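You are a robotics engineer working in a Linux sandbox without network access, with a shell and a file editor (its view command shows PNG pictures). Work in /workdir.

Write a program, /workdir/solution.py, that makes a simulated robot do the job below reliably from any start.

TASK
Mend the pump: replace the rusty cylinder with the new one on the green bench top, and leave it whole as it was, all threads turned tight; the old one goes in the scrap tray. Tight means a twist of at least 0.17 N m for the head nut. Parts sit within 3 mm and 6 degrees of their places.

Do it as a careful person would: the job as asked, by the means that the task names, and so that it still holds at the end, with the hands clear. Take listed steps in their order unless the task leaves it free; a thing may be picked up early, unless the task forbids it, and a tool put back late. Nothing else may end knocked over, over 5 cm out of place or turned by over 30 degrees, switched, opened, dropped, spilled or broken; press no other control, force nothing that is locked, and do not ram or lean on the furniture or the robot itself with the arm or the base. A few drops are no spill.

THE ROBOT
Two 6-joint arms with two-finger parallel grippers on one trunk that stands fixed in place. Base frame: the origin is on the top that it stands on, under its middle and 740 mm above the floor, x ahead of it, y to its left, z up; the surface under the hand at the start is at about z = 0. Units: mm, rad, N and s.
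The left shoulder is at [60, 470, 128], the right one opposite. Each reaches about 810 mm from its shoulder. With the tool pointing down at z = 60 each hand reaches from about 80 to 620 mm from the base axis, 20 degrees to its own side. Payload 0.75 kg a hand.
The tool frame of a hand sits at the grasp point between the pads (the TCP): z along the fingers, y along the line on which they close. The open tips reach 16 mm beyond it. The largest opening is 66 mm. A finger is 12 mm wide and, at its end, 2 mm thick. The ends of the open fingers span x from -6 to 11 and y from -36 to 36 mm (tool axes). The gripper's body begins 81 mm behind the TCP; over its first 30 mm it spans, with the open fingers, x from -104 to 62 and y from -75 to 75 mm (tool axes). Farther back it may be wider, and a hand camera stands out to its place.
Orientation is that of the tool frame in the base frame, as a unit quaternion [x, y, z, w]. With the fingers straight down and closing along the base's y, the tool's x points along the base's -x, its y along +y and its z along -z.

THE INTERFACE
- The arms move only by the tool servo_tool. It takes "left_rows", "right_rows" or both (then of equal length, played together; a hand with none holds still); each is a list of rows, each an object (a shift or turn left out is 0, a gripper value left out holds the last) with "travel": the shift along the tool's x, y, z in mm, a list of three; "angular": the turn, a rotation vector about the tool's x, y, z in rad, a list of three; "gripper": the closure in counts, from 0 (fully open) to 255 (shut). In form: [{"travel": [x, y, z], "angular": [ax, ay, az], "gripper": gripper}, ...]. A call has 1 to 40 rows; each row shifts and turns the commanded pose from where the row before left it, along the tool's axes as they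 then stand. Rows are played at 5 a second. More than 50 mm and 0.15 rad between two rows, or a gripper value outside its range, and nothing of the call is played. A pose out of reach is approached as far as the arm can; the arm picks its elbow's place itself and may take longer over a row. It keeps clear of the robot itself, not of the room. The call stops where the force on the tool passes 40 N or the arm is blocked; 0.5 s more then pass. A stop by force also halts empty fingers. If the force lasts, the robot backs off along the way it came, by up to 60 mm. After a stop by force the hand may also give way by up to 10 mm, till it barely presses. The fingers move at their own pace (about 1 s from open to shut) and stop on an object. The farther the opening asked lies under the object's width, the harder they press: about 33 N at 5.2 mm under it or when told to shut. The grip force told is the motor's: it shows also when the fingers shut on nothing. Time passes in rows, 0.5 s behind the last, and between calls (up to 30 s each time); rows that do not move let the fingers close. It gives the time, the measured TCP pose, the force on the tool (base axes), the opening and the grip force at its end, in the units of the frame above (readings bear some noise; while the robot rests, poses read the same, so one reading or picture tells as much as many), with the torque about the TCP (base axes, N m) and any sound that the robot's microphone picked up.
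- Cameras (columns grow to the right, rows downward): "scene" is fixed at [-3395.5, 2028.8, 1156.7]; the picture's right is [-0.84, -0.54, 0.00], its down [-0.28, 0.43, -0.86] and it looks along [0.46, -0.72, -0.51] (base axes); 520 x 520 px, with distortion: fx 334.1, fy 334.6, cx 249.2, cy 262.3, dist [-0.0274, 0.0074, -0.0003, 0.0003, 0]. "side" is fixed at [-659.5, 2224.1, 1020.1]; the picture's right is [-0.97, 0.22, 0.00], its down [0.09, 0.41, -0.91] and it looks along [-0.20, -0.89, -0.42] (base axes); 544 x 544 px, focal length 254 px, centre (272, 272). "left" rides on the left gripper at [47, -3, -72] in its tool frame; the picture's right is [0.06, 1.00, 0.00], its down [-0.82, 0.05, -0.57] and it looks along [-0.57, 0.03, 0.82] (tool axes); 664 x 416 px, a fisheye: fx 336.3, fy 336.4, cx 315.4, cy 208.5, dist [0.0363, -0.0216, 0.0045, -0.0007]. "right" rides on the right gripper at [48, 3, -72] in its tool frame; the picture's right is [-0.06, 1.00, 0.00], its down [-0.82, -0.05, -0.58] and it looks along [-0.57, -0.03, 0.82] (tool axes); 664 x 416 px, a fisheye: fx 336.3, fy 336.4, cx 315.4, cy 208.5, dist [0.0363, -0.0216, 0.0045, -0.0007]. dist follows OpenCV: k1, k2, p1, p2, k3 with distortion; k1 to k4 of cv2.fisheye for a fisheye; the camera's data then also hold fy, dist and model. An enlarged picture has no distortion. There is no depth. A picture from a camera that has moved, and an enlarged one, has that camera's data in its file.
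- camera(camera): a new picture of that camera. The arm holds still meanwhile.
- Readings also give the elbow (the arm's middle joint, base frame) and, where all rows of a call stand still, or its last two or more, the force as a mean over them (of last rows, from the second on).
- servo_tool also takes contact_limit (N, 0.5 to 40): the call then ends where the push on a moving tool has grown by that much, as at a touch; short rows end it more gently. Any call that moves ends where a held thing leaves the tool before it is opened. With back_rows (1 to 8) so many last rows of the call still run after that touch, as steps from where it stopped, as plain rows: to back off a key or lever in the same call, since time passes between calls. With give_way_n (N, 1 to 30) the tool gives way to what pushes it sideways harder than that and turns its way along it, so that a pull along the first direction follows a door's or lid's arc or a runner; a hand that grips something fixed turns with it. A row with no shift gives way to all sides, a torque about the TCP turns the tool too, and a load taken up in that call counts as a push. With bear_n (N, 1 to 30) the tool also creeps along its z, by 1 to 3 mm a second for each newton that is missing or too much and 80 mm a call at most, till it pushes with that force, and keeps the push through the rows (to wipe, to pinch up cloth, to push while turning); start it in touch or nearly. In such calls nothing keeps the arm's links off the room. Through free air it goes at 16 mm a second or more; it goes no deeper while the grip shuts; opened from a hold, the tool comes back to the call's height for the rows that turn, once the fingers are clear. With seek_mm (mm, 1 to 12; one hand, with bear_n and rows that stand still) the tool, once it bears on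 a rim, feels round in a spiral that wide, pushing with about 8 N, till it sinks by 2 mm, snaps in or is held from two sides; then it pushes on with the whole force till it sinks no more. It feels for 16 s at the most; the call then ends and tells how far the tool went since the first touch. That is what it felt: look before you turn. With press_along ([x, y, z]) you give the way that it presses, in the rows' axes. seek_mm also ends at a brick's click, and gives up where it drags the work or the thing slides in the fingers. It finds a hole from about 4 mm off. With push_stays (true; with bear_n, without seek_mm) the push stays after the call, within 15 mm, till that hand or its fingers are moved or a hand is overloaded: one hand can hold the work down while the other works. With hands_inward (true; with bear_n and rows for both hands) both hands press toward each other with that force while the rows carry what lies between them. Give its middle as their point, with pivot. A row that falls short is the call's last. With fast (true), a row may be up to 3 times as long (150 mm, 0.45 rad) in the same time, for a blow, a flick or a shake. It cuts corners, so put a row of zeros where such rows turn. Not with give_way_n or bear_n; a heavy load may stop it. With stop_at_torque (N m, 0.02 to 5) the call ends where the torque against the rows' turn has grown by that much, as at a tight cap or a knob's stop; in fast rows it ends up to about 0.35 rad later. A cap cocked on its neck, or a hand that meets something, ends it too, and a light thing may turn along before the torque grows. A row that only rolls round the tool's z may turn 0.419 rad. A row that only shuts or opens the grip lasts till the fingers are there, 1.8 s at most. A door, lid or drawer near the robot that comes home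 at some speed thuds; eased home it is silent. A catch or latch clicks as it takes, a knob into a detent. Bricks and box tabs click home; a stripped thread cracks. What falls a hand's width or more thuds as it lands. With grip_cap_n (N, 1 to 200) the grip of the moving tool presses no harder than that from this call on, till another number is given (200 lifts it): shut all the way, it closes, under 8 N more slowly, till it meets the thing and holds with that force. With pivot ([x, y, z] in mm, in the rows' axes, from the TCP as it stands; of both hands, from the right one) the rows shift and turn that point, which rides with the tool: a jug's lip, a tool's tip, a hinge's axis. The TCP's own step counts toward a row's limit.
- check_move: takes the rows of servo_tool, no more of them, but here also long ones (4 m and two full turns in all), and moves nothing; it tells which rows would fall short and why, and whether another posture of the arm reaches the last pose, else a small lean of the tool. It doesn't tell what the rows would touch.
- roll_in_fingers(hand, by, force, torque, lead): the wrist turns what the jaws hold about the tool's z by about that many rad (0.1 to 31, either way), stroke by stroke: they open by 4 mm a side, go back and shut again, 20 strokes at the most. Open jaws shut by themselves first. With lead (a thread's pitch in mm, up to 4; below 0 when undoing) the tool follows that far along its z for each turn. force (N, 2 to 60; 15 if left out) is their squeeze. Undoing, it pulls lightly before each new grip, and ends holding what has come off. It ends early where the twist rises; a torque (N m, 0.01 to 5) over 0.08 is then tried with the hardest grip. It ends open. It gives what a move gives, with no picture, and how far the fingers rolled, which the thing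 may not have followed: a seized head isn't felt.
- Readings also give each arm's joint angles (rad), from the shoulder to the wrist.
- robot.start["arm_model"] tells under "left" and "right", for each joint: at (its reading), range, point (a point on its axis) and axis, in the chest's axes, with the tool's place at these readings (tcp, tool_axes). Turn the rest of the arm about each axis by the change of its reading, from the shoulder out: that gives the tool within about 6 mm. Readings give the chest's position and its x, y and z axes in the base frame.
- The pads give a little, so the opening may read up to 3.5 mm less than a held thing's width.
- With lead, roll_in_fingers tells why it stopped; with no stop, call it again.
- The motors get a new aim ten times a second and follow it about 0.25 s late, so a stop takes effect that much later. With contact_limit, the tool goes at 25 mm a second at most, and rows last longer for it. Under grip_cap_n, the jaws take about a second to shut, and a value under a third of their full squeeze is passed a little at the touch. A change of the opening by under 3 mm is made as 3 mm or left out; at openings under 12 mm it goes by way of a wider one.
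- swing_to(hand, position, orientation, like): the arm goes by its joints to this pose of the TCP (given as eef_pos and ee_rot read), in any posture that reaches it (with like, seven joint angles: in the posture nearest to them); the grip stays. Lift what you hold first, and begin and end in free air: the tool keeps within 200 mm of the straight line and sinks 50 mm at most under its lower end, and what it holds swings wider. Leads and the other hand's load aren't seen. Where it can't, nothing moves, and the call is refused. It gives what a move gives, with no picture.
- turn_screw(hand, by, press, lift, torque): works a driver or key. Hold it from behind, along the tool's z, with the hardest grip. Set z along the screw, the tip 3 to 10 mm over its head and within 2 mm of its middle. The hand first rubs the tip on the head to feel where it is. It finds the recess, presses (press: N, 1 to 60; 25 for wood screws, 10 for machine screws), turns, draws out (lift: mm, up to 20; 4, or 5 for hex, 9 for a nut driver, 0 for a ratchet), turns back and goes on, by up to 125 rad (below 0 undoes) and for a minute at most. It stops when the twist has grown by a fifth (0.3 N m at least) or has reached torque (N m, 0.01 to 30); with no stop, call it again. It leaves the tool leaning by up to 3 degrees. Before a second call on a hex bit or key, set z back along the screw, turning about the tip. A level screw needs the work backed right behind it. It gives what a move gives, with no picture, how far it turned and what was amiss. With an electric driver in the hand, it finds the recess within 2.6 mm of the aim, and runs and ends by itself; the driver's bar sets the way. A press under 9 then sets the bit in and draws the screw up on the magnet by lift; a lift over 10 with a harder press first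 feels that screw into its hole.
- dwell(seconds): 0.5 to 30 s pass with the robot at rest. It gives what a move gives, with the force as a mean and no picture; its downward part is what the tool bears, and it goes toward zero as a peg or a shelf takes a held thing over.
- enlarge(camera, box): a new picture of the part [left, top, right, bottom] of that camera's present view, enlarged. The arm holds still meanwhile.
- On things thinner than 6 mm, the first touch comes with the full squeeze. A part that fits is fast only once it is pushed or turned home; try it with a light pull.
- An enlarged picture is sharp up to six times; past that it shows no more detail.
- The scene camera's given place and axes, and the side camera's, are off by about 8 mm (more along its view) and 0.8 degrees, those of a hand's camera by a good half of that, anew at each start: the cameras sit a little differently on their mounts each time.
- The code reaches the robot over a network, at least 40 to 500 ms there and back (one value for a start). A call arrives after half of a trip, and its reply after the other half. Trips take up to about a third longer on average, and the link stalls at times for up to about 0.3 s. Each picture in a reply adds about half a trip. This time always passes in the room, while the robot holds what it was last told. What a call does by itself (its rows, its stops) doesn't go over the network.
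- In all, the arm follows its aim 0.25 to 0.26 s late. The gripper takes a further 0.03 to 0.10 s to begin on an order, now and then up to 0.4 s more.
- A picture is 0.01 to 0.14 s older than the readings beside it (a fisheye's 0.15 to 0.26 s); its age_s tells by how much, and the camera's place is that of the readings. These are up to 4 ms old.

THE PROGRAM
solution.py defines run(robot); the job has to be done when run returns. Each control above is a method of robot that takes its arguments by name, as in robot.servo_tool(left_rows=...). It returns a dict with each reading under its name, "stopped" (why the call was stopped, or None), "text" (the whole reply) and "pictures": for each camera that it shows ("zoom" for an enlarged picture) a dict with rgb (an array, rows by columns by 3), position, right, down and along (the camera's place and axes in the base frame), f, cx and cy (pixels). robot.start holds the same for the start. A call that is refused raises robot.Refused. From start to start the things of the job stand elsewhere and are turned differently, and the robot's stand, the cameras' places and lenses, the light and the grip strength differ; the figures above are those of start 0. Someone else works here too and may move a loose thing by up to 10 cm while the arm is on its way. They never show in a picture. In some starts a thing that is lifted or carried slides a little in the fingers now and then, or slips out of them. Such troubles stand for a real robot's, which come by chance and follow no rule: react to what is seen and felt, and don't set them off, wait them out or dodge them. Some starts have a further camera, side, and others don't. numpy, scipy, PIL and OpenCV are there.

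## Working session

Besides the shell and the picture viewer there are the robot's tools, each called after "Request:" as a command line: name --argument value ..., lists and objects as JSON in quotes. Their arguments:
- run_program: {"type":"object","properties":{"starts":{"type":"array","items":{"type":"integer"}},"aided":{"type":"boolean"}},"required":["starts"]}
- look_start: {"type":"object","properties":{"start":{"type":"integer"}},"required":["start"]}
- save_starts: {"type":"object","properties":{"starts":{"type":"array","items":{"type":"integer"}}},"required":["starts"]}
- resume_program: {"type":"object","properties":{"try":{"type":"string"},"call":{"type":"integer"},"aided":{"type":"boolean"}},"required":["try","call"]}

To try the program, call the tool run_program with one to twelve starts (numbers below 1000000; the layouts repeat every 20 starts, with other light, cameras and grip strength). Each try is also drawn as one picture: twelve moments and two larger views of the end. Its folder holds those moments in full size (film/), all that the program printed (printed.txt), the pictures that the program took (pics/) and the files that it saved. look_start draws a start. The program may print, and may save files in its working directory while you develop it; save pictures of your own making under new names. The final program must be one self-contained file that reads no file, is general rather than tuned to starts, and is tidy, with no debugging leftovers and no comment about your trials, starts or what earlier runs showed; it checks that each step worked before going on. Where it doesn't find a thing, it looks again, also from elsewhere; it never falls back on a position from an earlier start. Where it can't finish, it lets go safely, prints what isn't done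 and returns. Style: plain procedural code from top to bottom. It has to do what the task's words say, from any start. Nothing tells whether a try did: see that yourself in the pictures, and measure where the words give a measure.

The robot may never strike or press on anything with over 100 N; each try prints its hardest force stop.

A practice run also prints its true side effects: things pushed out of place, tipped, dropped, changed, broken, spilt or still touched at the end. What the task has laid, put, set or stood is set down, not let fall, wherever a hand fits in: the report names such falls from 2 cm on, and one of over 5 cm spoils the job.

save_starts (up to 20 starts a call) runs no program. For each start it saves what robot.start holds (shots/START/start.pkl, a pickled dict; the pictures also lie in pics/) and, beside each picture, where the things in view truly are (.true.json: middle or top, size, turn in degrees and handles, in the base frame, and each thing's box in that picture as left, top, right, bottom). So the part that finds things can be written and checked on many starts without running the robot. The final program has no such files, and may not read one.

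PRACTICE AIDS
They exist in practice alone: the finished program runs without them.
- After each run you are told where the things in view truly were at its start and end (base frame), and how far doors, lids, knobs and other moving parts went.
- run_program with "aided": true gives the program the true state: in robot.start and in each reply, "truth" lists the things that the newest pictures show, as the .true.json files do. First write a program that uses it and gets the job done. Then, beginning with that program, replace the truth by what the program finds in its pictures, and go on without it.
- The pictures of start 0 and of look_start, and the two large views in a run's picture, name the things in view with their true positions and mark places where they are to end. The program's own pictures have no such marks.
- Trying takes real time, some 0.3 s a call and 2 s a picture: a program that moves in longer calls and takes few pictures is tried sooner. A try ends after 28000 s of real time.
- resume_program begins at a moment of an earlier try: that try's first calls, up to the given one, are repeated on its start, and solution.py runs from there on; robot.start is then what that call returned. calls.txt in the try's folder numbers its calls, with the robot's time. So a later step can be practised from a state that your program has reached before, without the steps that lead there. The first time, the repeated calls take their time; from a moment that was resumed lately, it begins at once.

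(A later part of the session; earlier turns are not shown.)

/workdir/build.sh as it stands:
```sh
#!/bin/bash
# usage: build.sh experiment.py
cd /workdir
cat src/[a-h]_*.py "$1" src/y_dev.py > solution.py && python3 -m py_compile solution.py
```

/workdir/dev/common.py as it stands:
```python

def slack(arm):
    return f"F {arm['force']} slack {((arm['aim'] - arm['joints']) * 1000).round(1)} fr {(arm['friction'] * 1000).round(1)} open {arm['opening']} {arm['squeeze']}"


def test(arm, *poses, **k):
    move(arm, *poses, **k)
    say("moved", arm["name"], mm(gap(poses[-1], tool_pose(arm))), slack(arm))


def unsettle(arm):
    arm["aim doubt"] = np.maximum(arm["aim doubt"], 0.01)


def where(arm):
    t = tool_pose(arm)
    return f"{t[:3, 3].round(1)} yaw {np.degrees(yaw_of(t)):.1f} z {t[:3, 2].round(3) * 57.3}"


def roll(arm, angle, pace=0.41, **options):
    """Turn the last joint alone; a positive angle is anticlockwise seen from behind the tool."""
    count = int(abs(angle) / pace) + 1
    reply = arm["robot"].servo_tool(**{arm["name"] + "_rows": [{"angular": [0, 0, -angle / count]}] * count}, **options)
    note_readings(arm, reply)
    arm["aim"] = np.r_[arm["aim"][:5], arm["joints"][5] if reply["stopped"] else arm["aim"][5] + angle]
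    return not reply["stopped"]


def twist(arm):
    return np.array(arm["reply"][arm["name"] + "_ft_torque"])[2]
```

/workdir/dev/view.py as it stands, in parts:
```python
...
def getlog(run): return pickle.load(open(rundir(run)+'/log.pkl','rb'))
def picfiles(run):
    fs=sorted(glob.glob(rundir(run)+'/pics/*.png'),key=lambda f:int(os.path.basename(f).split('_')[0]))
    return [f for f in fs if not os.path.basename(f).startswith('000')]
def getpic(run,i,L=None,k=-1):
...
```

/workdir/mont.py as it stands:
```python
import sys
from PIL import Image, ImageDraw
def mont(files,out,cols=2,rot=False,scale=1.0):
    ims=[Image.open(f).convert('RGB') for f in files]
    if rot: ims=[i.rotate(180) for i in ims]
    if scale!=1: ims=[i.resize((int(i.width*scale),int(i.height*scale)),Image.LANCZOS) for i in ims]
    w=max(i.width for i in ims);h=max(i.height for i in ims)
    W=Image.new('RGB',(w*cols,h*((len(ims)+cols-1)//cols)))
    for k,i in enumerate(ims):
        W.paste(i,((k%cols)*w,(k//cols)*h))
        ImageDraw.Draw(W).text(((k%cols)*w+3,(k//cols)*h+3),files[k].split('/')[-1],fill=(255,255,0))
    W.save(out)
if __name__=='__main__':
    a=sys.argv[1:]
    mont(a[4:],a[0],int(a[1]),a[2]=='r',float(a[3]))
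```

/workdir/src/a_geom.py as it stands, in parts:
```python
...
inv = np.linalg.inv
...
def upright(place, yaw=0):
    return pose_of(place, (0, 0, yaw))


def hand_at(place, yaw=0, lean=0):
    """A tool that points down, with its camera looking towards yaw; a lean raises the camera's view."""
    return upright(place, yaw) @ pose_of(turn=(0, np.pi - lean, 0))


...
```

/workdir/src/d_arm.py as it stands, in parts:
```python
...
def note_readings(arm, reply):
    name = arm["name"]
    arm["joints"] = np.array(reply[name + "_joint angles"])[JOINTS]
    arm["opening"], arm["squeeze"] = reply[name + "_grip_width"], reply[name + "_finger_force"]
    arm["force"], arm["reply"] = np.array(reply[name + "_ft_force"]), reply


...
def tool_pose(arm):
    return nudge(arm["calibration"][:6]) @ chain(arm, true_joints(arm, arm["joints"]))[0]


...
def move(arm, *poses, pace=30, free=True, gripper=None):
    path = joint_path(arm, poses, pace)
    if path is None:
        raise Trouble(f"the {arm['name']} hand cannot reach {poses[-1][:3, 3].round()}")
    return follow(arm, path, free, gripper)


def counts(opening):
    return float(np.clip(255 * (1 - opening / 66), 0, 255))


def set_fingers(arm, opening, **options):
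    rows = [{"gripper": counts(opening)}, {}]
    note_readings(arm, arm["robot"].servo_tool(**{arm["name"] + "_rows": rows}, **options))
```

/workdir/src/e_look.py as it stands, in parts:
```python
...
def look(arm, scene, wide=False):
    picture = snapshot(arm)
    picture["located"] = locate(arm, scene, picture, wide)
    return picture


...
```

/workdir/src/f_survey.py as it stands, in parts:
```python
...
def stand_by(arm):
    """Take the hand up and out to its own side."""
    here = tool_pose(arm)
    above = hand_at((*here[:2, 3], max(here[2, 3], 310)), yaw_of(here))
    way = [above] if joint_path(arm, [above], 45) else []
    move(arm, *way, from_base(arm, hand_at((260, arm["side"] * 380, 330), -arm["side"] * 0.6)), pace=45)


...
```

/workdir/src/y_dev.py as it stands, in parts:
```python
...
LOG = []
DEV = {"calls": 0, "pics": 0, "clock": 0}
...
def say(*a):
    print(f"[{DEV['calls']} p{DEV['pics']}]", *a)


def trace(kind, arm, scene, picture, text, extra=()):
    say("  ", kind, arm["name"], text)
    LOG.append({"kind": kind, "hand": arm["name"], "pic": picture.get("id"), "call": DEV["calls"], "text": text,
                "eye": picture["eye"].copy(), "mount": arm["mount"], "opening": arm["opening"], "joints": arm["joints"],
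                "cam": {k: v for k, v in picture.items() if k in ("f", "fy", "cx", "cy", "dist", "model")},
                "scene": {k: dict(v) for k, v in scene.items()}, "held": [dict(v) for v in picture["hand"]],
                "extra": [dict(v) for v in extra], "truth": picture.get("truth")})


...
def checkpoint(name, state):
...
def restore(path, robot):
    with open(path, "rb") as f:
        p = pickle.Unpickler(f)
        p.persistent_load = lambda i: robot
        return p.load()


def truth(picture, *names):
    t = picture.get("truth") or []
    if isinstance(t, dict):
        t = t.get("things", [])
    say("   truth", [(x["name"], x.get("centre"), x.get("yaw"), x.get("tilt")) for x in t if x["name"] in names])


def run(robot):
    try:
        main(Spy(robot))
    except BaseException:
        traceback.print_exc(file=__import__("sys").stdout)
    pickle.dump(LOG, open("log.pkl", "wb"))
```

```bash
cd /workdir; d=$(ls -d runs/* | tail -1); echo $d; grep -v locate $d/printed.txt | cut -c1-250 | sed "s/('head nut', //g"
```

```text
runs/008_start1
[0 p0] [ 38.8  94.4 207.3] yaw -90.0 z [ -0.    -0.06 -57.3 ] [ 1.27 -0.01  1.65  0.05  1.48 -0.28] [[-3.05  3.05]
 [-1.82  1.22]
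 [ 0.03  3.11]
 [-3.05  3.05]
 [-1.83  2.2 ]
 [-3.05  3.05]]
[1 p0] 0.05 F [-0.5  2.9 -1.7] slack [ -0.9  -1.1   1.3  -0.2  -0.2 -14. ] fr [ 2.6 15.1  8.3  2.6  3.9  4.6] open 45.1 0.0
[2 p0] [ 38.9  94.  207.9] yaw -129.8 z [ -0.    -0.17 -57.3 ] 0.1 F [-1.   2.5  0.4] slack [-0.9 -1.1  3.3 -0.2 -0.2 -5. ] fr [ 2.6 15.1  8.3  2.6  3.9  4.6] open 22.9 33.6
[3 p0] -0.974 -0.01 F [-0.4  2.4  0.5] slack [-0.9 -1.1  3.3 -0.2 -2.2  5. ] fr [ 2.6 15.1  8.3  2.6  3.9  4.6] open 22.9 33.0
[4 p0] -0.965 -0.11 F [ 0.3  1.6 -0.3] slack [-0.9 -1.1  3.3 -0.2 -2.2 11. ] fr [ 2.6 15.1  8.3  2.6  3.9  4.6] open 22.9 33.3
[5 p0] -0.956 -0.15 F [ 0.3  1.9 -0.4] slack [-0.9 -1.1  3.3 -0.2 -2.2 17. ] fr [ 2.6 15.1  8.3  2.6  3.9  4.6] open 22.9 32.8
[6 p0] -0.942 -0.18 F [-0.4  1.4  0. ] slack [-0.9 -1.1  3.3 -0.2 -2.2 18. ] fr [ 2.6 15.1  8.3  2.6  3.9  4.6] open 22.9 33.1
[7 p0] -0.932 -0.19 F [0.5 1.8 0.3] slack [-0.9 -1.1  3.3 -0.2 -2.2 23. ] fr [ 2.6 15.1  8.3  2.6  3.9  4.6] open 22.9 33.2
[8 p0] -0.916 -0.29 F [0.4 0.5 0.6] slack [-0.9 -1.1  3.3 -0.2 -2.2 22. ] fr [ 2.6 15.1  8.3  2.6  3.9  4.6] open 22.9 33.2
[9 p0] -0.859 -0.29 F [ 1.6 -1.  -0.5] slack [-0.9 -1.1  3.3 -0.2 -2.2 25. ] fr [ 2.6 15.1  8.3  2.6  3.9  4.6] open 22.9 32.5
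[10 p0] -0.796 -0.27 F [ 0.7 -0.5  1. ] slack [-0.9 -1.1  3.3  1.8 -2.2 22. ] fr [ 2.6 15.1  8.3  2.6  3.9  4.6] open 22.9 32.8
[11 p0] -0.737 -0.28 F [0.4 0.2 0.1] slack [-0.9 -1.1  3.3  1.8 -2.2 23. ] fr [ 2.6 15.1  8.3  2.6  3.9  4.6] open 22.9 32.7
[12 p0] -0.67 -0.19 F [ 0.2 -0.1 -0.7] slack [-0.9 -1.1  3.3  1.8 -2.2 16. ] fr [ 2.6 15.1  8.3  2.6  3.9  4.6] open 22.9 33.7
[16 p1] 0 [ 39.   95.1 207.9] yaw 90.0 z [ -0.06   0.17 -57.3 ] -0.03 F [0.5 4.2 3.1] slack [ 0.1 -1.1  3.3 -0.2 -5.2 16.6] fr [ 2.6 15.1  8.3  2.6  3.9  4.6] open 22.9 33.0 nut [ 39.03  94.73 184.41] 0.5
[16 p1]    truth [[86.0, 125.0, 194.0], -90.0, 0), [164.0, 125.0, 195.0], 126.0, 0), [164.0, -65.0, 194.0], -90.0, 0)]
[22 p2] 1 [ 38.9  94.7 207.8] yaw 86.7 z [  0.06   0.06 -57.3 ] -0.04 F [ 1.1 -0.8  4.6] slack [-1.  -0.7  2.  -0.  -1.6 15.2] fr [ 2.6 15.1  8.3  2.6  3.8  4.5] open 22.9 32.4 nut [ 39.12  94.44 184.37] 0.52
[22 p2]    truth [[86.0, 125.0, 194.0], -90.0, 0), [164.0, 125.0, 195.0], -18.0, 0), [164.0, -65.0, 194.0], -90.0, 0)]
[28 p3] 2 [ 39.5  95.2 208.2] yaw 87.1 z [  0.06   0.11 -57.3 ] -0.08 F [-1.8  5.2  0.2] slack [ 1.   0.4  2.7  1.3 -3.1 10. ] fr [ 2.6 15.1  8.5  2.4  3.8  4.2] open 22.9 33.1 nut [ 39.19  94.16 184.8 ] 0.5
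[28 p3]    truth [[86.0, 125.0, 194.0], -90.0, 0), [164.0, 125.0, 196.0], -163.0, 0), [164.0, -65.0, 194.0], -90.0, 0)]
[34 p4] 3 [ 39.3  94.8 208.3] yaw 87.3 z [  0.06   0.11 -57.3 ] -0.07 F [-1.   5.3  0.2] slack [ 0.3 -0.8  2.6  0.7 -2.4  7.7] fr [ 2.6 15.1  8.5  2.2  3.8  4.6] open 22.9 33.4 nut [ 39.37  93.96 185.05] 0.55
[34 p4]    truth [[86.0, 125.0, 194.0], -90.0, 0), [164.0, 125.0, 196.0], 54.0, 0), [164.0, -65.0, 194.0], -90.0, 0)]
[40 p5] 4 [ 39.5  94.9 208.4] yaw 86.8 z [  0.06   0.11 -57.3 ] -0.04 F [-0.7  3.5 -0.7] slack [ 1.  -0.8  2.7  0.1 -1.3 15.9] fr [ 2.6 15.1  8.4  2.2  3.8  4.6] open 22.9 32.9 nut [ 39.35  93.8  185.59] 0.52
[40 p5]    truth [[86.0, 125.0, 194.0], -90.0, 0), [164.0, 125.0, 197.0], -91.0, 0), [164.0, -65.0, 194.0], -90.0, 0)]
[46 p6] 5 [ 39.2  94.1 209.7] yaw 86.8 z [  0.06  -0.06 -57.3 ] -0.02 F [-0.3  0.3 -0.6] slack [-1.  -0.9  4.8  0.1  1.7 14.1] fr [ 2.6 15.1  8.4  2.2  3.1  4.3] open 22.9 33.4 nut [ 39.43  93.67 185.89] 0.52
[46 p6]    truth [[86.0, 125.0, 194.0], -90.0, 0), [164.0, 125.0, 198.0], 126.0, 0), [164.0, -65.0, 194.0], -90.0, 0)]
[52 p7] 6 [ 38.9  95.3 209.3] yaw 86.8 z [ -0.11   0.23 -57.3 ] -0.04 F [-1.5  5.7  0. ] slack [ 1.  -0.8  2.3 -0.8 -5.7 17.7] fr [ 2.6 15.1  8.5  2.2  2.7  5. ] open 22.9 33.0 nut [ 39.4   93.62 186.33] 0.52
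[52 p7]    truth [[86.0, 125.0, 194.0], -90.0, 0), [164.0, 125.0, 198.0], -19.0, 0), [164.0, -65.0, 194.0], -90.0, 0)]
[58 p8] 7 [ 38.8  95.4 210.1] yaw 87.0 z [ -0.11   0.23 -57.3 ] -0.06 F [-1.1  4.6  0. ] slack [ 0.4  0.   2.7  0.4 -4.6 11.5] fr [ 2.6 15.1  8.5  2.6  3.2  4.8] open 22.9 32.6 nut [ 39.42  93.54 186.74] 0.52
[58 p8]    truth [[86.0, 125.0, 194.0], -90.0, 0), [164.0, 125.0, 199.0], -164.0, 0), [164.0, -65.0, 194.0], -90.0, 0)]
[64 p9] 8 [ 39.1  95.2 210.5] yaw 86.7 z [ -0.06   0.23 -57.3 ] -0.02 F [-0.6  3.1  4.4] slack [ 0.6 -1.2  2.6 -1.6 -5.5 15.9] fr [ 2.6 15.1  9.   2.5  3.3  4.3] open 22.9 33.2 nut [ 39.36  93.52 187.42] 0.52
[64 p9]    truth [[86.0, 125.0, 194.0], -90.0, 0), [164.0, 125.0, 199.0], 53.0, 0), [164.0, -65.0, 194.0], -90.0, 0)]
[70 p10] 9 [ 39.3  94.6 211.3] yaw 87.2 z [  0.    0.  -57.3] -0.05 F [0.7 3.9 0.9] slack [ 0.7 -0.7  3.3  0.1 -0.5  9.7] fr [ 2.6 15.1  9.   2.5  2.6  4.3] open 22.9 33.0 nut [ 39.48  93.47 187.97] 0.55
[70 p10]    truth [[86.0, 125.0, 194.0], -90.0, 0), [164.0, 125.0, 200.0], -90.0, 0), [164.0, -65.0, 194.0], -90.0, 0)]
[76 p11] 10 [ 38.7  94.8 211. ] yaw 86.8 z [ -0.17   0.11 -57.3 ] -0.01 F [-1.8  5.4 -0.2] slack [ 0.  -1.5  1.7 -2.2 -1.8 15. ] fr [ 2.6 15.1  9.   2.5  2.5  4.1] open 22.9 33.5 nut [ 39.36  93.42 188.5 ] 0.5
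[76 p11]    truth [[86.0, 125.0, 194.0], -90.0, 0), [164.0, 125.0, 200.0], 126.0, 0), [164.0, -65.0, 194.0], -90.0, 0)]
[82 p12] 11 [ 39.2  94.8 211.2] yaw 87.3 z [ -0.06   0.11 -57.3 ] -0.03 F [-0.3  2.6 -1.1] slack [ 0.8 -1.3  0.6 -0.9 -0.3  7.8] fr [ 2.6 15.1  9.   2.8  2.4  3.8] open 22.9 32.8 nut [ 39.19  93.32 188.18] 0.59
[82 p12]    truth [[86.0, 125.0, 194.0], -90.0, 0), [164.0, 125.0, 200.0], -17.0, 0), [164.0, -65.0, 194.0], -90.0, 0)]
[82 p12] CHECKPOINT b
```

```bash
cd /workdir; cat > dev/e5.py <<'E'
def main(robot):
    scene, left, right = restore("/workdir/runs/008_start1/ck_b.pkl", robot)
    nut = scene["nut", 1, 1]
    nut["pose"] = upright((39, 95, 190))
    move(left, hand_at((39, 95, 213), -1.57))
    p = look(left, scene)
    robot.enlarge(camera="left", box=[235, 130, 395, 290])
    set_fingers(left, 0)
    say(where(left), slack(left))
    scene.pop(("nut", 1, 1))
    left["load"], left["grip"] = nut, inv(tool_pose(left)) @ nut["pose"]
    for z in (215, 218, 222, 230, 240):
        test(left, hand_at((39, 95, z), -1.57), pace=3)
        truth(look(left, scene), "head nut")
    robot.enlarge(camera="left", box=[235, 70, 395, 230])
    move(left, hand_at((39, 125, 235), -1.57, 0.4))
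    look(left, scene)
    robot.enlarge(camera="left", box=[235, 100, 395, 260])
    move(right, hand_at((0, -20, 260), 1.57, 0.7))
    look(right, scene)
    robot.enlarge(camera="right", box=[170, 130, 400, 300])
    stand_by(right)
    checkpoint("c", (scene, left, right))
E
cat dev/common.py dev/e5.py > dev/cur.py; ./build.sh dev/cur.py
cat > last.sh <<'E'
#!/bin/bash
# usage: last.sh [grep -v pattern]
d=$(ls -d /workdir/runs/* | tail -1); echo $d; grep -v "${1:-locate}" $d/printed.txt | cut -c1-230 | sed "s/('head nut', //g"
E
chmod +x last.sh
```

```text
(no output)
```

Request:
resume_program --try "runs/008_start1" --call 127 --aided true

```text
start 1: the program ran to its end; ended at 232 s after 22 calls; force stops 0; side effects: pump nut1 is still touched; picture: runs/009_start1/film.png
truly, at the start (base frame, mm): cylinder middle [179.0, -219.0, 25.0], turned 48.0 degrees; valve plate middle [125.0, 125.0, 154.0], turned -90.0 degrees; head gasket middle [125.0, 125.0, 160.0], turned -90.0 degrees; head cover middle [125.0, 125.0, 176.0], turned -90.0 degrees; head cover middle [125.0, -65.0, 175.0], turned -90.0 degrees; head nut middle [164.0, 125.0, 194.0], turned -90.0 degrees; rusty cylinder middle [125.0, 125.0, 125.0], turned -90.0 degrees; pump scrap top [213.0, 317.0, 4.0], turned -95.0 degrees; leaflet middle [339.0, -265.0, 133.0], turned -90.0 degrees; scrap tray middle [213.0, 317.0, 13.0], turned -95.0 degrees
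truly, at the end (base frame, mm): cylinder middle [179.0, -219.0, 25.0], turned 48.0 degrees; valve plate middle [125.0, 125.0, 154.0], turned -90.0 degrees; head gasket middle [125.0, 125.0, 160.0], turned -90.0 degrees; head cover middle [125.0, 125.0, 176.0], turned -90.0 degrees; cylinder middle [125.0, -65.0, 125.0], turned -90.0 degrees; valve plate middle [125.0, -65.0, 154.0], turned -90.0 degrees; head gasket middle [125.0, -65.0, 160.0], turned -90.0 degrees; head cover middle [125.0, -65.0, 175.0], turned -90.0 degrees; copper pipe middle [124.0, -64.0, 189.0], turned -180.0 degrees; head nut middle [86.0, 125.0, 194.0], turned -90.0 degrees; head nut middle [163.0, 151.0, 219.0], turned -16.0 degrees; head nut middle [86.0, -65.0, 194.0], turned -90.0 degrees; head nut middle [164.0, -65.0, 194.0], turned -90.0 degrees; rusty cylinder middle [125.0, 125.0, 125.0], turned -90.0 degrees; pump scrap top [213.0, 317.0, 4.0], turned -95.0 degrees; scrap tray middle [213.0, 317.0, 13.0], turned -95.0 degrees
cate left 0.86 256 [ 0.1 -0.  -0. ] [ 0.1 -0.  -0.9]
[4 p2] [ 39.   93.8 213.3] yaw -90.9 z [ -0.11  -0.11 -57.3 ] F [ 0.3 -2.6  3. ] slack [ 0.  -2.   0.3 -2.6  0.9  0.2] fr [ 2.6 15.1  8.3  2.8  2.7  3.8] open 22.9 33.1
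[5 p2] moved left [-0.1 -0.8 -0.5] [-0.1  0.1 -0. ] F [ 1.1 -3.3  0.7] slack [ 0.  -2.   0.4 -2.1  1.2  0.2] fr [ 2.6 15.1  8.2  2.8  3.1  3.9] open 22.9 33.5
[6 p3]    locate left 0.83 210 [ 0.   0.1 -0.1] [-0.  0.  0.]
[6 p3]    truth [('head nut', [86.0, 125.0, 194.0], -90.0, 0), ('head nut', [164.0, 125.0, 201.0], -17.0, 0), ('head nut', [86.0, -65.0, 194.0], -90.0, 0), ('head nut', [164.0, -65.0, 194.0], -90.0, 0)]
[7 p3] moved left [-0.3  0.1 -0.3] [0.1 0.2 0. ] F [ 0.2 -2.2  1.6] slack [ 0.7 -1.8  0.7 -2.7 -1.6  0. ] fr [ 2.6 15.1  8.   2.8  2.6  3.9] open 22.9 33.4
[8 p4]    locate left 0.82 215 [ 0.1 -0.1  0.2] [-0.  0. -0.]
[8 p4]    truth [('head nut', [86.0, 125.0, 194.0], -90.0, 0), ('head nut', [164.0, 126.0, 204.0], -17.0, 0), ('head nut', [86.0, -65.0, 194.0], -90.0, 0), ('head nut', [164.0, -65.0, 194.0], -90.0, 0)]
[9 p4] moved left [-0.2 -0.2 -0.6] [0.1 0.2 0. ] F [0.4 1.  0.2] slack [ 0.9 -2.4  0.6 -2.9 -0.8  0.7] fr [ 2.6 15.1  7.8  2.8  2.3  3.9] open 22.9 33.6
[10 p5]    locate left 0.80 226 [0.2 0.1 0.2] [-0. -0.  0.]
[10 p5]    truth [('head nut', [86.0, 125.0, 194.0], -90.0, 0), ('head nut', [164.0, 126.0, 208.0], -17.0, 0), ('head nut', [86.0, -65.0, 194.0], -90.0, 0), ('head nut', [164.0, -65.0, 194.0], -90.0, 0)]
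[11 p5] moved left [ 0.1 -0.7  0.6] [-0.1  0.1  0.1] F [ 0.1 -2.6  3.2] slack [ 0.7 -1.4  2.8 -2.5 -1.  -1. ] fr [ 2.6 15.1  7.   2.8  2.   3.9] open 22.9 33.3
[12 p6]    locate left 0.81 250 [-0.1 -0.3  0. ] [ 0.  -0.   0.1]
[12 p6]    truth [('head nut', [86.0, 125.0, 194.0], -90.0, 0), ('head nut', [164.0, 125.0, 217.0], -17.0, 0), ('head nut', [86.0, -65.0, 194.0], -90.0, 0), ('head nut', [164.0, -65.0, 194.0], -90.0, 0)]
[13 p6] moved left [-0.4 -0.4 -1.5] [ 0.1  0.2 -0.1] F [-0.5 -0.9  1.1] slack [ 0.  -2.9 -1.1 -3.2  0.8  1. ] fr [ 2.6 15.1  7.3  2.8  2.3  3.5] open 22.9 32.8
[14 p7]    locate left 0.81 257 [-0.2  0.3 -0. ] [ 0.   0.1 -0.1]
[14 p7]    truth [('head nut', [86.0, 125.0, 194.0], -90.0, 0), ('head nut', [163.0, 126.0, 225.0], -17.0, 0), ('head nut', [86.0, -65.0, 194.0], -90.0, 0), ('head nut', [164.0, -65.0, 194.0], -90.0, 0)]
[17 p9]    locate left 0.80 214 [-0.3 -0.1 -0.2] [ 0.1 -0.2 -0.4]
[20 p11]    locate right 0.91 156 [ 0.6 -0.9  1.2] [-0.  -0.1  0. ]
[22 p12] CHECKPOINT c
```

```bash
cd /workdir; ls runs/009_start1/pics | grep png | tr '\n' ' '; python3 dev/view.py 009 a.png 3 2.4 box=200,60,430,290 1 7 9; python3 mont.py v/b.png 4 r 0.62 $(ls runs/009_start1/pics/*zoom.png); python3 mont.py v/m.png 1 n 1 v/a.png v/b.png
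```

```text
157_left.png 159_left.png 160_zoom.png 163_left.png 165_left.png 168_left.png 170_left.png 172_left.png 173_zoom.png 175_left.png 176_zoom.png 179_right.png 180_zoom.png 
```

View /workdir/v/m.png

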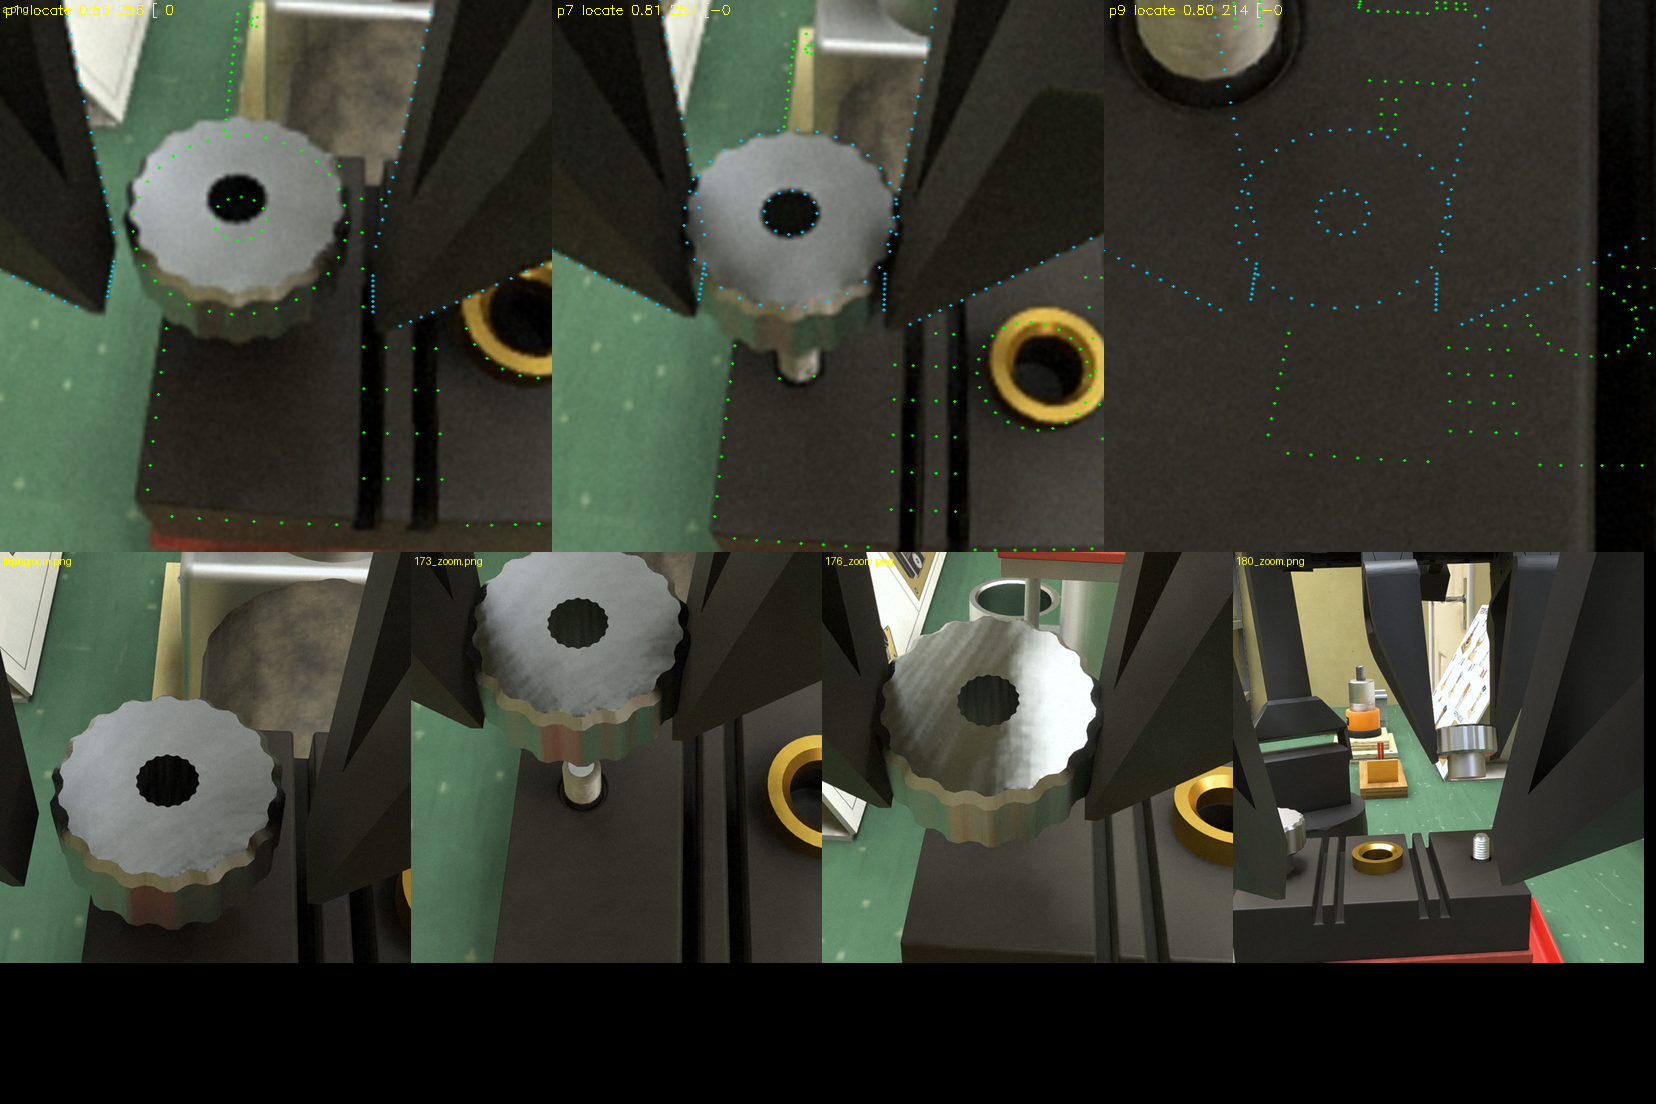

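```bash
cd /workdir; python3 - <<'E'
s=open('dev/view.py').read()
s=s.replace("""    return [f for f in fs if not os.path.basename(f).startswith('000')]""","""    n=[d for d in getlog(run) if d['kind']=='end']
    return fs[-n[0]['pics']:] if n else [f for f in fs if not os.path.basename(f).startswith('000')]""")
open('dev/view.py','w').write(s)
s=open('src/y_dev.py').read()
s=s.replace("""    pickle.dump(LOG, open""","""    LOG.append({"kind": "end", "pics": DEV["pics"]})
    pickle.dump(LOG, open""")
s=s.replace("""    say("  ", kind, arm["name"], text)
""","""    if kind != "locate" or float(text.split()[0]) < 0.7 or DEV.get("loud"):
        say("  ", kind, arm["name"], text)
""")
s=s.replace("""    say("   truth", [(x["name"], x.get("centre"), x.get("yaw"), x.get("tilt")) for x in t if x["name"] in names])""",
"""    o = DEV.get("origin", np.zeros(3))
    say("   truth", "; ".join(f"{x['name']} {np.subtract(x.get('centre'), o).astype(int)} {x.get('yaw'):.0f}/{x.get('tilt')}" for x in t if x["name"] in names and (x["centre"][1] - o[1] > -50 or x["name"] == "copper pipe" or x["centre"][2] < 60)))""")
open('src/y_dev.py','w').write(s)
E
cat >> dev/common.py <<'E'

def rolls(angle):
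    count = int(abs(angle) / 0.41) + 1
    return [{"angular": [0, 0, -angle / count]}] * count


def send(arm, rows, **options):
    note_readings(arm, arm["robot"].servo_tool(**{arm["name"] + "_rows": rows}, **options))


def hold(arm, scene, name):
    set_fingers(arm, 0)
    shape = scene.pop(name)
    shape["fixed"] = False
    arm["load"], arm["grip"] = shape, inv(tool_pose(arm)) @ shape["pose"]
    say("hold", name, where(arm), slack(arm))
    unsettle(arm)


def drop(arm, scene, name, opening):
    shape = arm["load"]
    shape["pose"] = tool_pose(arm) @ arm["grip"]
    set_fingers(arm, opening)
    scene[name], arm["load"] = shape, None
    unsettle(arm)


def to(arm, place, yaw=0):
    return upright(place, yaw) @ inv(arm["grip"])

E
cat > dev/e6.py <<'E'
def main(robot):
    scene, left, right = restore("/workdir/runs/009_start1/ck_c.pkl", robot)
    DEV["origin"] = np.array([125, 30, 0])
    def shelve(name, x, y):
        move(left, hand_at((x * 0.5, 200, 245), -1.57), hand_at((x, y, 200), -1.57), hand_at((x, y, 60), -1.57))
        look(left, scene)
        test(left, hand_at((x, y, 30), -1.57), pace=8)
        truth(look(left, scene), "head nut")
        test(left, hand_at((x, y, 20), -1.57), pace=3, free=False)
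        drop(left, scene, name, 40)
        move(left, hand_at((x, y, 60), -1.57), pace=10)
        truth(look(left, scene), "head nut")
        move(left, hand_at((x, y, 245), -1.57))
    shelve(("nut", 1, 1), -70, 260)
    move(left, hand_at((-39, 95, 250), -2.27))
    look(left, scene)
    test(left, hand_at((-39, 95, 209), -2.27), pace=10)
    scene["nut", 1, -1]["fixed"] = False
    for k in range(11):
        send(left, [{"gripper": 255}, *rolls(3.8), {}, {"gripper": counts(33)}, *rolls(-3.8)])
    scene["nut", 1, -1]["pose"] = upright((-39, 95, 190.3))
    test(left, hand_at((-39, 95, 213.3), -1.57))
    truth(look(left, scene), "head nut")
    hold(left, scene, ("nut", 1, -1))
    test(left, hand_at((-39, 95, 218), -1.57), pace=3)
    test(left, hand_at((-39, 95, 245), -1.57), pace=10)
    shelve(("nut", 1, -1), -15, 215)
    move(left, hand_at((0, 95, 240), 0), gripper=0)
    look(left, scene)
    test(left, hand_at((0, 95, 205), 0), pace=10)
    look(left, scene)
    test(left, hand_at((0, 95, 166.5), 0), pace=8)
    look(left, scene)
    test(left, hand_at((0, 95, 166.5), 0), pace=8)
    checkpoint("d", (scene, left, right))
    move(right, hand_at((0, -20, 260), 1.57, 0.7))
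    hold(left, scene, ("stack", 1))
    for z in (153, 160, 180):
        test(left, to(left, (0, 95, z)), pace=4)
        truth(look(left, scene), "valve plate", "head gasket", "head cover", "rusty cylinder")
    look(right, scene)
    robot.enlarge(camera="right", box=[170, 130, 400, 300])
    stand_by(right)
    test(left, to(left, (0, 95, 205)), pace=4)
    truth(look(left, scene), "valve plate", "head gasket", "head cover", "rusty cylinder")
    checkpoint("e", (scene, left, right))
E
cat dev/common.py dev/e6.py > dev/cur.py; ./build.sh dev/cur.py
```

```text
(no output)
```

Request:
resume_program --try "runs/009_start1" --call 149 --aided true

```text
start 1: the program ran to its end; ended at 365 s after 57 calls; force stops 3, the hardest at 43 N; side effects: pump gasket0 is still touched; picture: runs/010_start1/film.png
truly, at the start (base frame, mm): cylinder middle [179.0, -219.0, 25.0], turned 48.0 degrees; valve plate middle [125.0, 125.0, 154.0], turned -90.0 degrees; head gasket middle [125.0, 125.0, 160.0], turned -90.0 degrees; head cover middle [125.0, 125.0, 176.0], turned -90.0 degrees; head cover middle [125.0, -65.0, 175.0], turned -90.0 degrees; head nut middle [164.0, 125.0, 194.0], turned -90.0 degrees; rusty cylinder middle [125.0, 125.0, 125.0], turned -90.0 degrees; pump scrap top [213.0, 317.0, 4.0], turned -95.0 degrees; leaflet middle [339.0, -265.0, 133.0], turned -90.0 degrees; scrap tray middle [213.0, 317.0, 13.0], turned -95.0 degrees
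truly, at the end (base frame, mm): cylinder middle [179.0, -219.0, 25.0], turned 48.0 degrees; valve plate middle [125.0, 125.0, 154.0], turned -90.0 degrees; outlet valve middle [125.0, 125.0, 161.0], turned -90.0 degrees; head gasket middle [125.0, 125.0, 213.0], turned -90.0 degrees; head cover middle [125.0, 125.0, 229.0], turned -90.0 degrees; cylinder middle [125.0, -65.0, 125.0], turned -90.0 degrees; valve plate middle [125.0, -65.0, 154.0], turned -90.0 degrees; head gasket middle [125.0, -65.0, 160.0], turned -90.0 degrees; head cover middle [125.0, -65.0, 175.0], turned -90.0 degrees; copper pipe middle [124.0, -64.0, 189.0], turned -180.0 degrees; head nut middle [53.0, 291.0, 10.0], turned -18.0 degrees; head nut middle [86.0, -65.0, 194.0], turned -90.0 degrees; head nut middle [164.0, -65.0, 194.0], turned -90.0 degrees; rusty cylinder middle [125.0, 125.0, 125.0], turned -90.0 degrees; pump scrap top [213.0, 317.0, 4.0], turned -95.0 degrees; leaflet middle [339.0, -265.0, 133.0], turned -90.0 degrees
.3  2.7  2.7  3.4] open 65.9 0.1
[42 p10]   ! servo_tool None ['stops so far: 3, the hardest at 43 N']
[42 p10] moved left [0.  0.9 1.7] [-0.3 -0.1 -0. ] F [0.5 0.9 0.1] slack [ 0.   4.1 -1.3  0.5  0.3  0. ] fr [ 2.5 13.4  7.   2.5  2.6  3.4] open 65.9 0.0
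[44 p11]   ! servo_tool None ['stops so far: 3, the hardest at 43 N']
[44 p11] moved left [-0.2  0.3  0.3] [-0.2 -0.  -0. ] F [-0.5  2.1 -1.3] slack [ 0.   2.2 -2.9  0.1  2.   0. ] fr [ 2.5 14.1  7.   2.5  2.6  3.4] open 65.9 0.1
[44 p11] CHECKPOINT d
[45 p11]   ! servo_tool None ['stops so far: 3, the hardest at 43 N']
[46 p11]   ! servo_tool None ['stops so far: 3, the hardest at 43 N']
[46 p11] hold ('stack', 1) [ -0.5  94.8 167.4] yaw -0.1 z [  0.06  -0.29 -57.3 ] F [1.3 0.9 0.3] slack [-1.   2.2 -0.9  0.1  2.   0. ] fr [ 2.5 14.1  7.   2.5  2.6  3.4] open 57.7 33.0
[47 p11]   ! servo_tool None ['stops so far: 3, the hardest at 43 N']
[47 p11] moved left [-0.6  0.  -1.8] [0.1 0.2 0. ] F [ 0.5 -0.6 -3. ] slack [ 0.  -2.  -0.1 -3.   0.1  0. ] fr [ 2.5 14.1  7.   2.5  2.6  3.4] open 57.7 32.7
[48 p12]    truth valve plate [  0  95 154] -90/0; head gasket [ -1  96 161] -90/0; head cover [ -1  96 176] -90/0; rusty cylinder [  0  95 125] -90/0
[49 p12]   ! servo_tool None ['stops so far: 3, the hardest at 43 N']
[49 p12] moved left [-0.1 -0.4 -1.2] [0.4 0.1 0. ] F [ 2.  -2.6 -1.7] slack [ 0.  -0.4  1.5 -0.  -1.8  0. ] fr [ 2.5 14.2  6.5  2.5  2.1  3.4] open 57.7 32.7
[50 p13]    truth valve plate [  0  95 154] -90/0; head gasket [  0  95 169] -90/0; head cover [  0  95 184] -90/0; rusty cylinder [  0  95 125] -90/0
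[51 p13]   ! servo_tool None ['stops so far: 3, the hardest at 43 N']
[51 p13] moved left [-0.2  0.2 -3.2] [0.5 0.1 0.2] F [ 1.5 -2.6 -3.1] slack [ 0.  -3.2 -1.7  0.   0.3 -3. ] fr [ 2.5 15.1  7.1  2.5  2.1  3.4] open 57.7 33.0
[52 p14]    truth valve plate [  0  95 154] -90/0; head gasket [ -1  95 187] -90/0; head cover [  0  95 202] -90/0; rusty cylinder [  0  95 125] -90/0
[53 p15]    locate right 0.31 43 [0. 0. 0.] [0. 0. 0.]
[55 p16]   ! servo_tool None ['stops so far: 3, the hardest at 43 N']
[56 p16]   ! servo_tool None ['stops so far: 3, the hardest at 43 N']
[56 p16] moved left [-0.1  0.2 -2. ] [ 0.1  0.  -0.1] F [ 1.9 -3.7 -2.5] slack [ 0.  -0.7 -2.9  0.   1.9  0. ] fr [ 2.5 15.3  7.9  2.5  2.7  3.4] open 57.7 32.8
[57 p17]    truth valve plate [  0  95 154] -90/0; head gasket [  0  95 213] -90/0; head cover [  0  95 229] -90/0; rusty cylinder [  0  95 125] -90/0
[57 p17] CHECKPOINT e
```

```bash
cd /workdir; ./last.sh "None \['stops so far" | head -24; python3 dev/view.py 010 a.png 3 0.85 4 6 7:raw 8:raw 9:raw 11 14:raw 15:raw 17:raw
```

```text
/workdir/runs/010_start1
[3 p1] moved left [ 0.3  0.8 -0.6] [ 0.2 -0.  -0.2] F [ 1.1 -3.2 -2.8] slack [ 0.4 -1.  -0.4  0.2 -0.4  1.6] fr [ 2.5 15.4  7.1  2.8  2.4  3. ] open 22.9 32.7
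[4 p2]    truth head nut [-39  95 194] -90/0; head nut [-72 262  16] -18/1
[5 p2] moved left [0.  0.5 3. ] [-0.2  0.1  0.1] F [ 0.1  7.  18.5] slack [  0.7  14.8   1.8  -1.4 -13.9  -0.5] fr [ 2.5 15.4  7.1  2.8  2.4  3. ] open 22.9 32.8
[8 p3]    truth head nut [-39  95 194] -90/0; head nut [-72 261  10] -18/0
[12 p4] moved left [ 0.6 -0.7 -1.8] [ 0.2  0.1 -0.1] F [ 0.  -2.3  0.5] slack [ 0.7 -2.3 -0.1 -0.1  0.6  1. ] fr [ 2.3 15.8  7.1  2.7  2.2  3.3] open 40.0 0.1
[24 p4] moved left [ 0.6 -1.3 -0.2] [-0.1  0.   0. ] F [ 1.  -0.9 -0.6] slack [ 0.6 -1.9  1.4 -0.1  1.2  0.7] fr [ 2.5 15.2  6.7  2.8  2.5  3.5] open 32.9 0.0
[25 p5]    truth head nut [-39  95 200] 122/0; head nut [-72 261  10] -18/0
[26 p5] hold ('nut', 1, -1) [-39.   94.  212.9] yaw -90.2 z [ -0.    -0.11 -57.3 ] F [-0.6 -0.4  0.8] slack [-1.4 -1.9  1.4 -0.1  1.2  0.7] fr [ 2.5 15.2  6.7  2.8  2.5  3.5] open 22.9 32.7
[27 p5] moved left [-0.5 -0.5 -0.6] [ 0.1  0.1 -0. ] F [ 0.4 -0.4 -1. ] slack [ 0.  -3.2  0.1 -2.  -0.   0. ] fr [ 2.5 15.2  6.6  2.8  2.5  3.5] open 22.9 33.2
[28 p5] moved left [-0.1 -0.3 -1.1] [0.  0.  0.1] F [ 1.2 -5.1  2.3] slack [ 0.  -0.1 -1.1 -0.   1.2 -2. ] fr [ 2.5 15.3  7.   2.8  2.9  3.5] open 22.9 33.1
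[29 p5]   ! servo_tool stopped in row 14 (left hand): the force on the tool passed its limit at 40 N (the readings are from after the stop); the commanded pose is now the measured one ['stops so far: 1, the hardest at 40 N', 'stop
[30 p6]    locate left 0.00 0 [0. 0. 0.] [0. 0. 0.]
[31 p6]   ! servo_tool stopped in row 6 (left hand): the force on the tool passed its limit at 43 N (the readings are from after the stop); the commanded pose is now the measured one ['stops so far: 2, the hardest at 43 N', 'stopp
[31 p6] moved left [  2.9 -19.   47.2] [-7.7 -1.1 -0.1] F [-1.1 -1.7  0.6] slack [0. 0. 0. 0. 0. 0.] fr [ 2.5 15.3  7.   2.8  2.9  3.5] open 22.9 32.6
[32 p7]    truth head nut [-13 196  64] 125/8; head nut [-72 261  10] -18/0
[33 p7]   ! servo_tool stopped in row 11 (left hand): the force on the tool passed its limit at 40 N (the readings are from after the stop); the commanded pose is now the measured one ['stops so far: 3, the hardest at 43 N', 'stop
[33 p7] moved left [  4.1 -22.9  55. ] [-9.4 -1.6 -0. ] F [1.5 1.2 2.1] slack [0. 0. 0. 0. 0. 0.] fr [ 2.5 15.3  7.   2.8  2.9  3.5] open 22.9 32.9
[36 p8]    truth head nut [-11 184  11] 166/65; head nut [-72 261  10] -18/0
[40 p9] moved left [-0.3 -0.7 -4.1] [ 0.7  0.1 -0.1] F [-0.6 -0.3 -0.9] slack [-1.1 -5.6 -0.   0.  -0.4  0. ] fr [ 2.5 12.2  7.3  2.7  2.7  3.4] open 65.9 0.1
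[42 p10] moved left [0.  0.9 1.7] [-0.3 -0.1 -0. ] F [0.5 0.9 0.1] slack [ 0.   4.1 -1.3  0.5  0.3  0. ] fr [ 2.5 13.4  7.   2.5  2.6  3.4] open 65.9 0.0
[44 p11] moved left [-0.2  0.3  0.3] [-0.2 -0.  -0. ] F [-0.5  2.1 -1.3] slack [ 0.   2.2 -2.9  0.1  2.   0. ] fr [ 2.5 14.1  7.   2.5  2.6  3.4] open 65.9 0.1
[44 p11] CHECKPOINT d
[46 p11] hold ('stack', 1) [ -0.5  94.8 167.4] yaw -0.1 z [  0.06  -0.29 -57.3 ] F [1.3 0.9 0.3] slack [-1.   2.2 -0.9  0.1  2.   0. ] fr [ 2.5 14.1  7.   2.5  2.6  3.4] open 57.7 33.0
```

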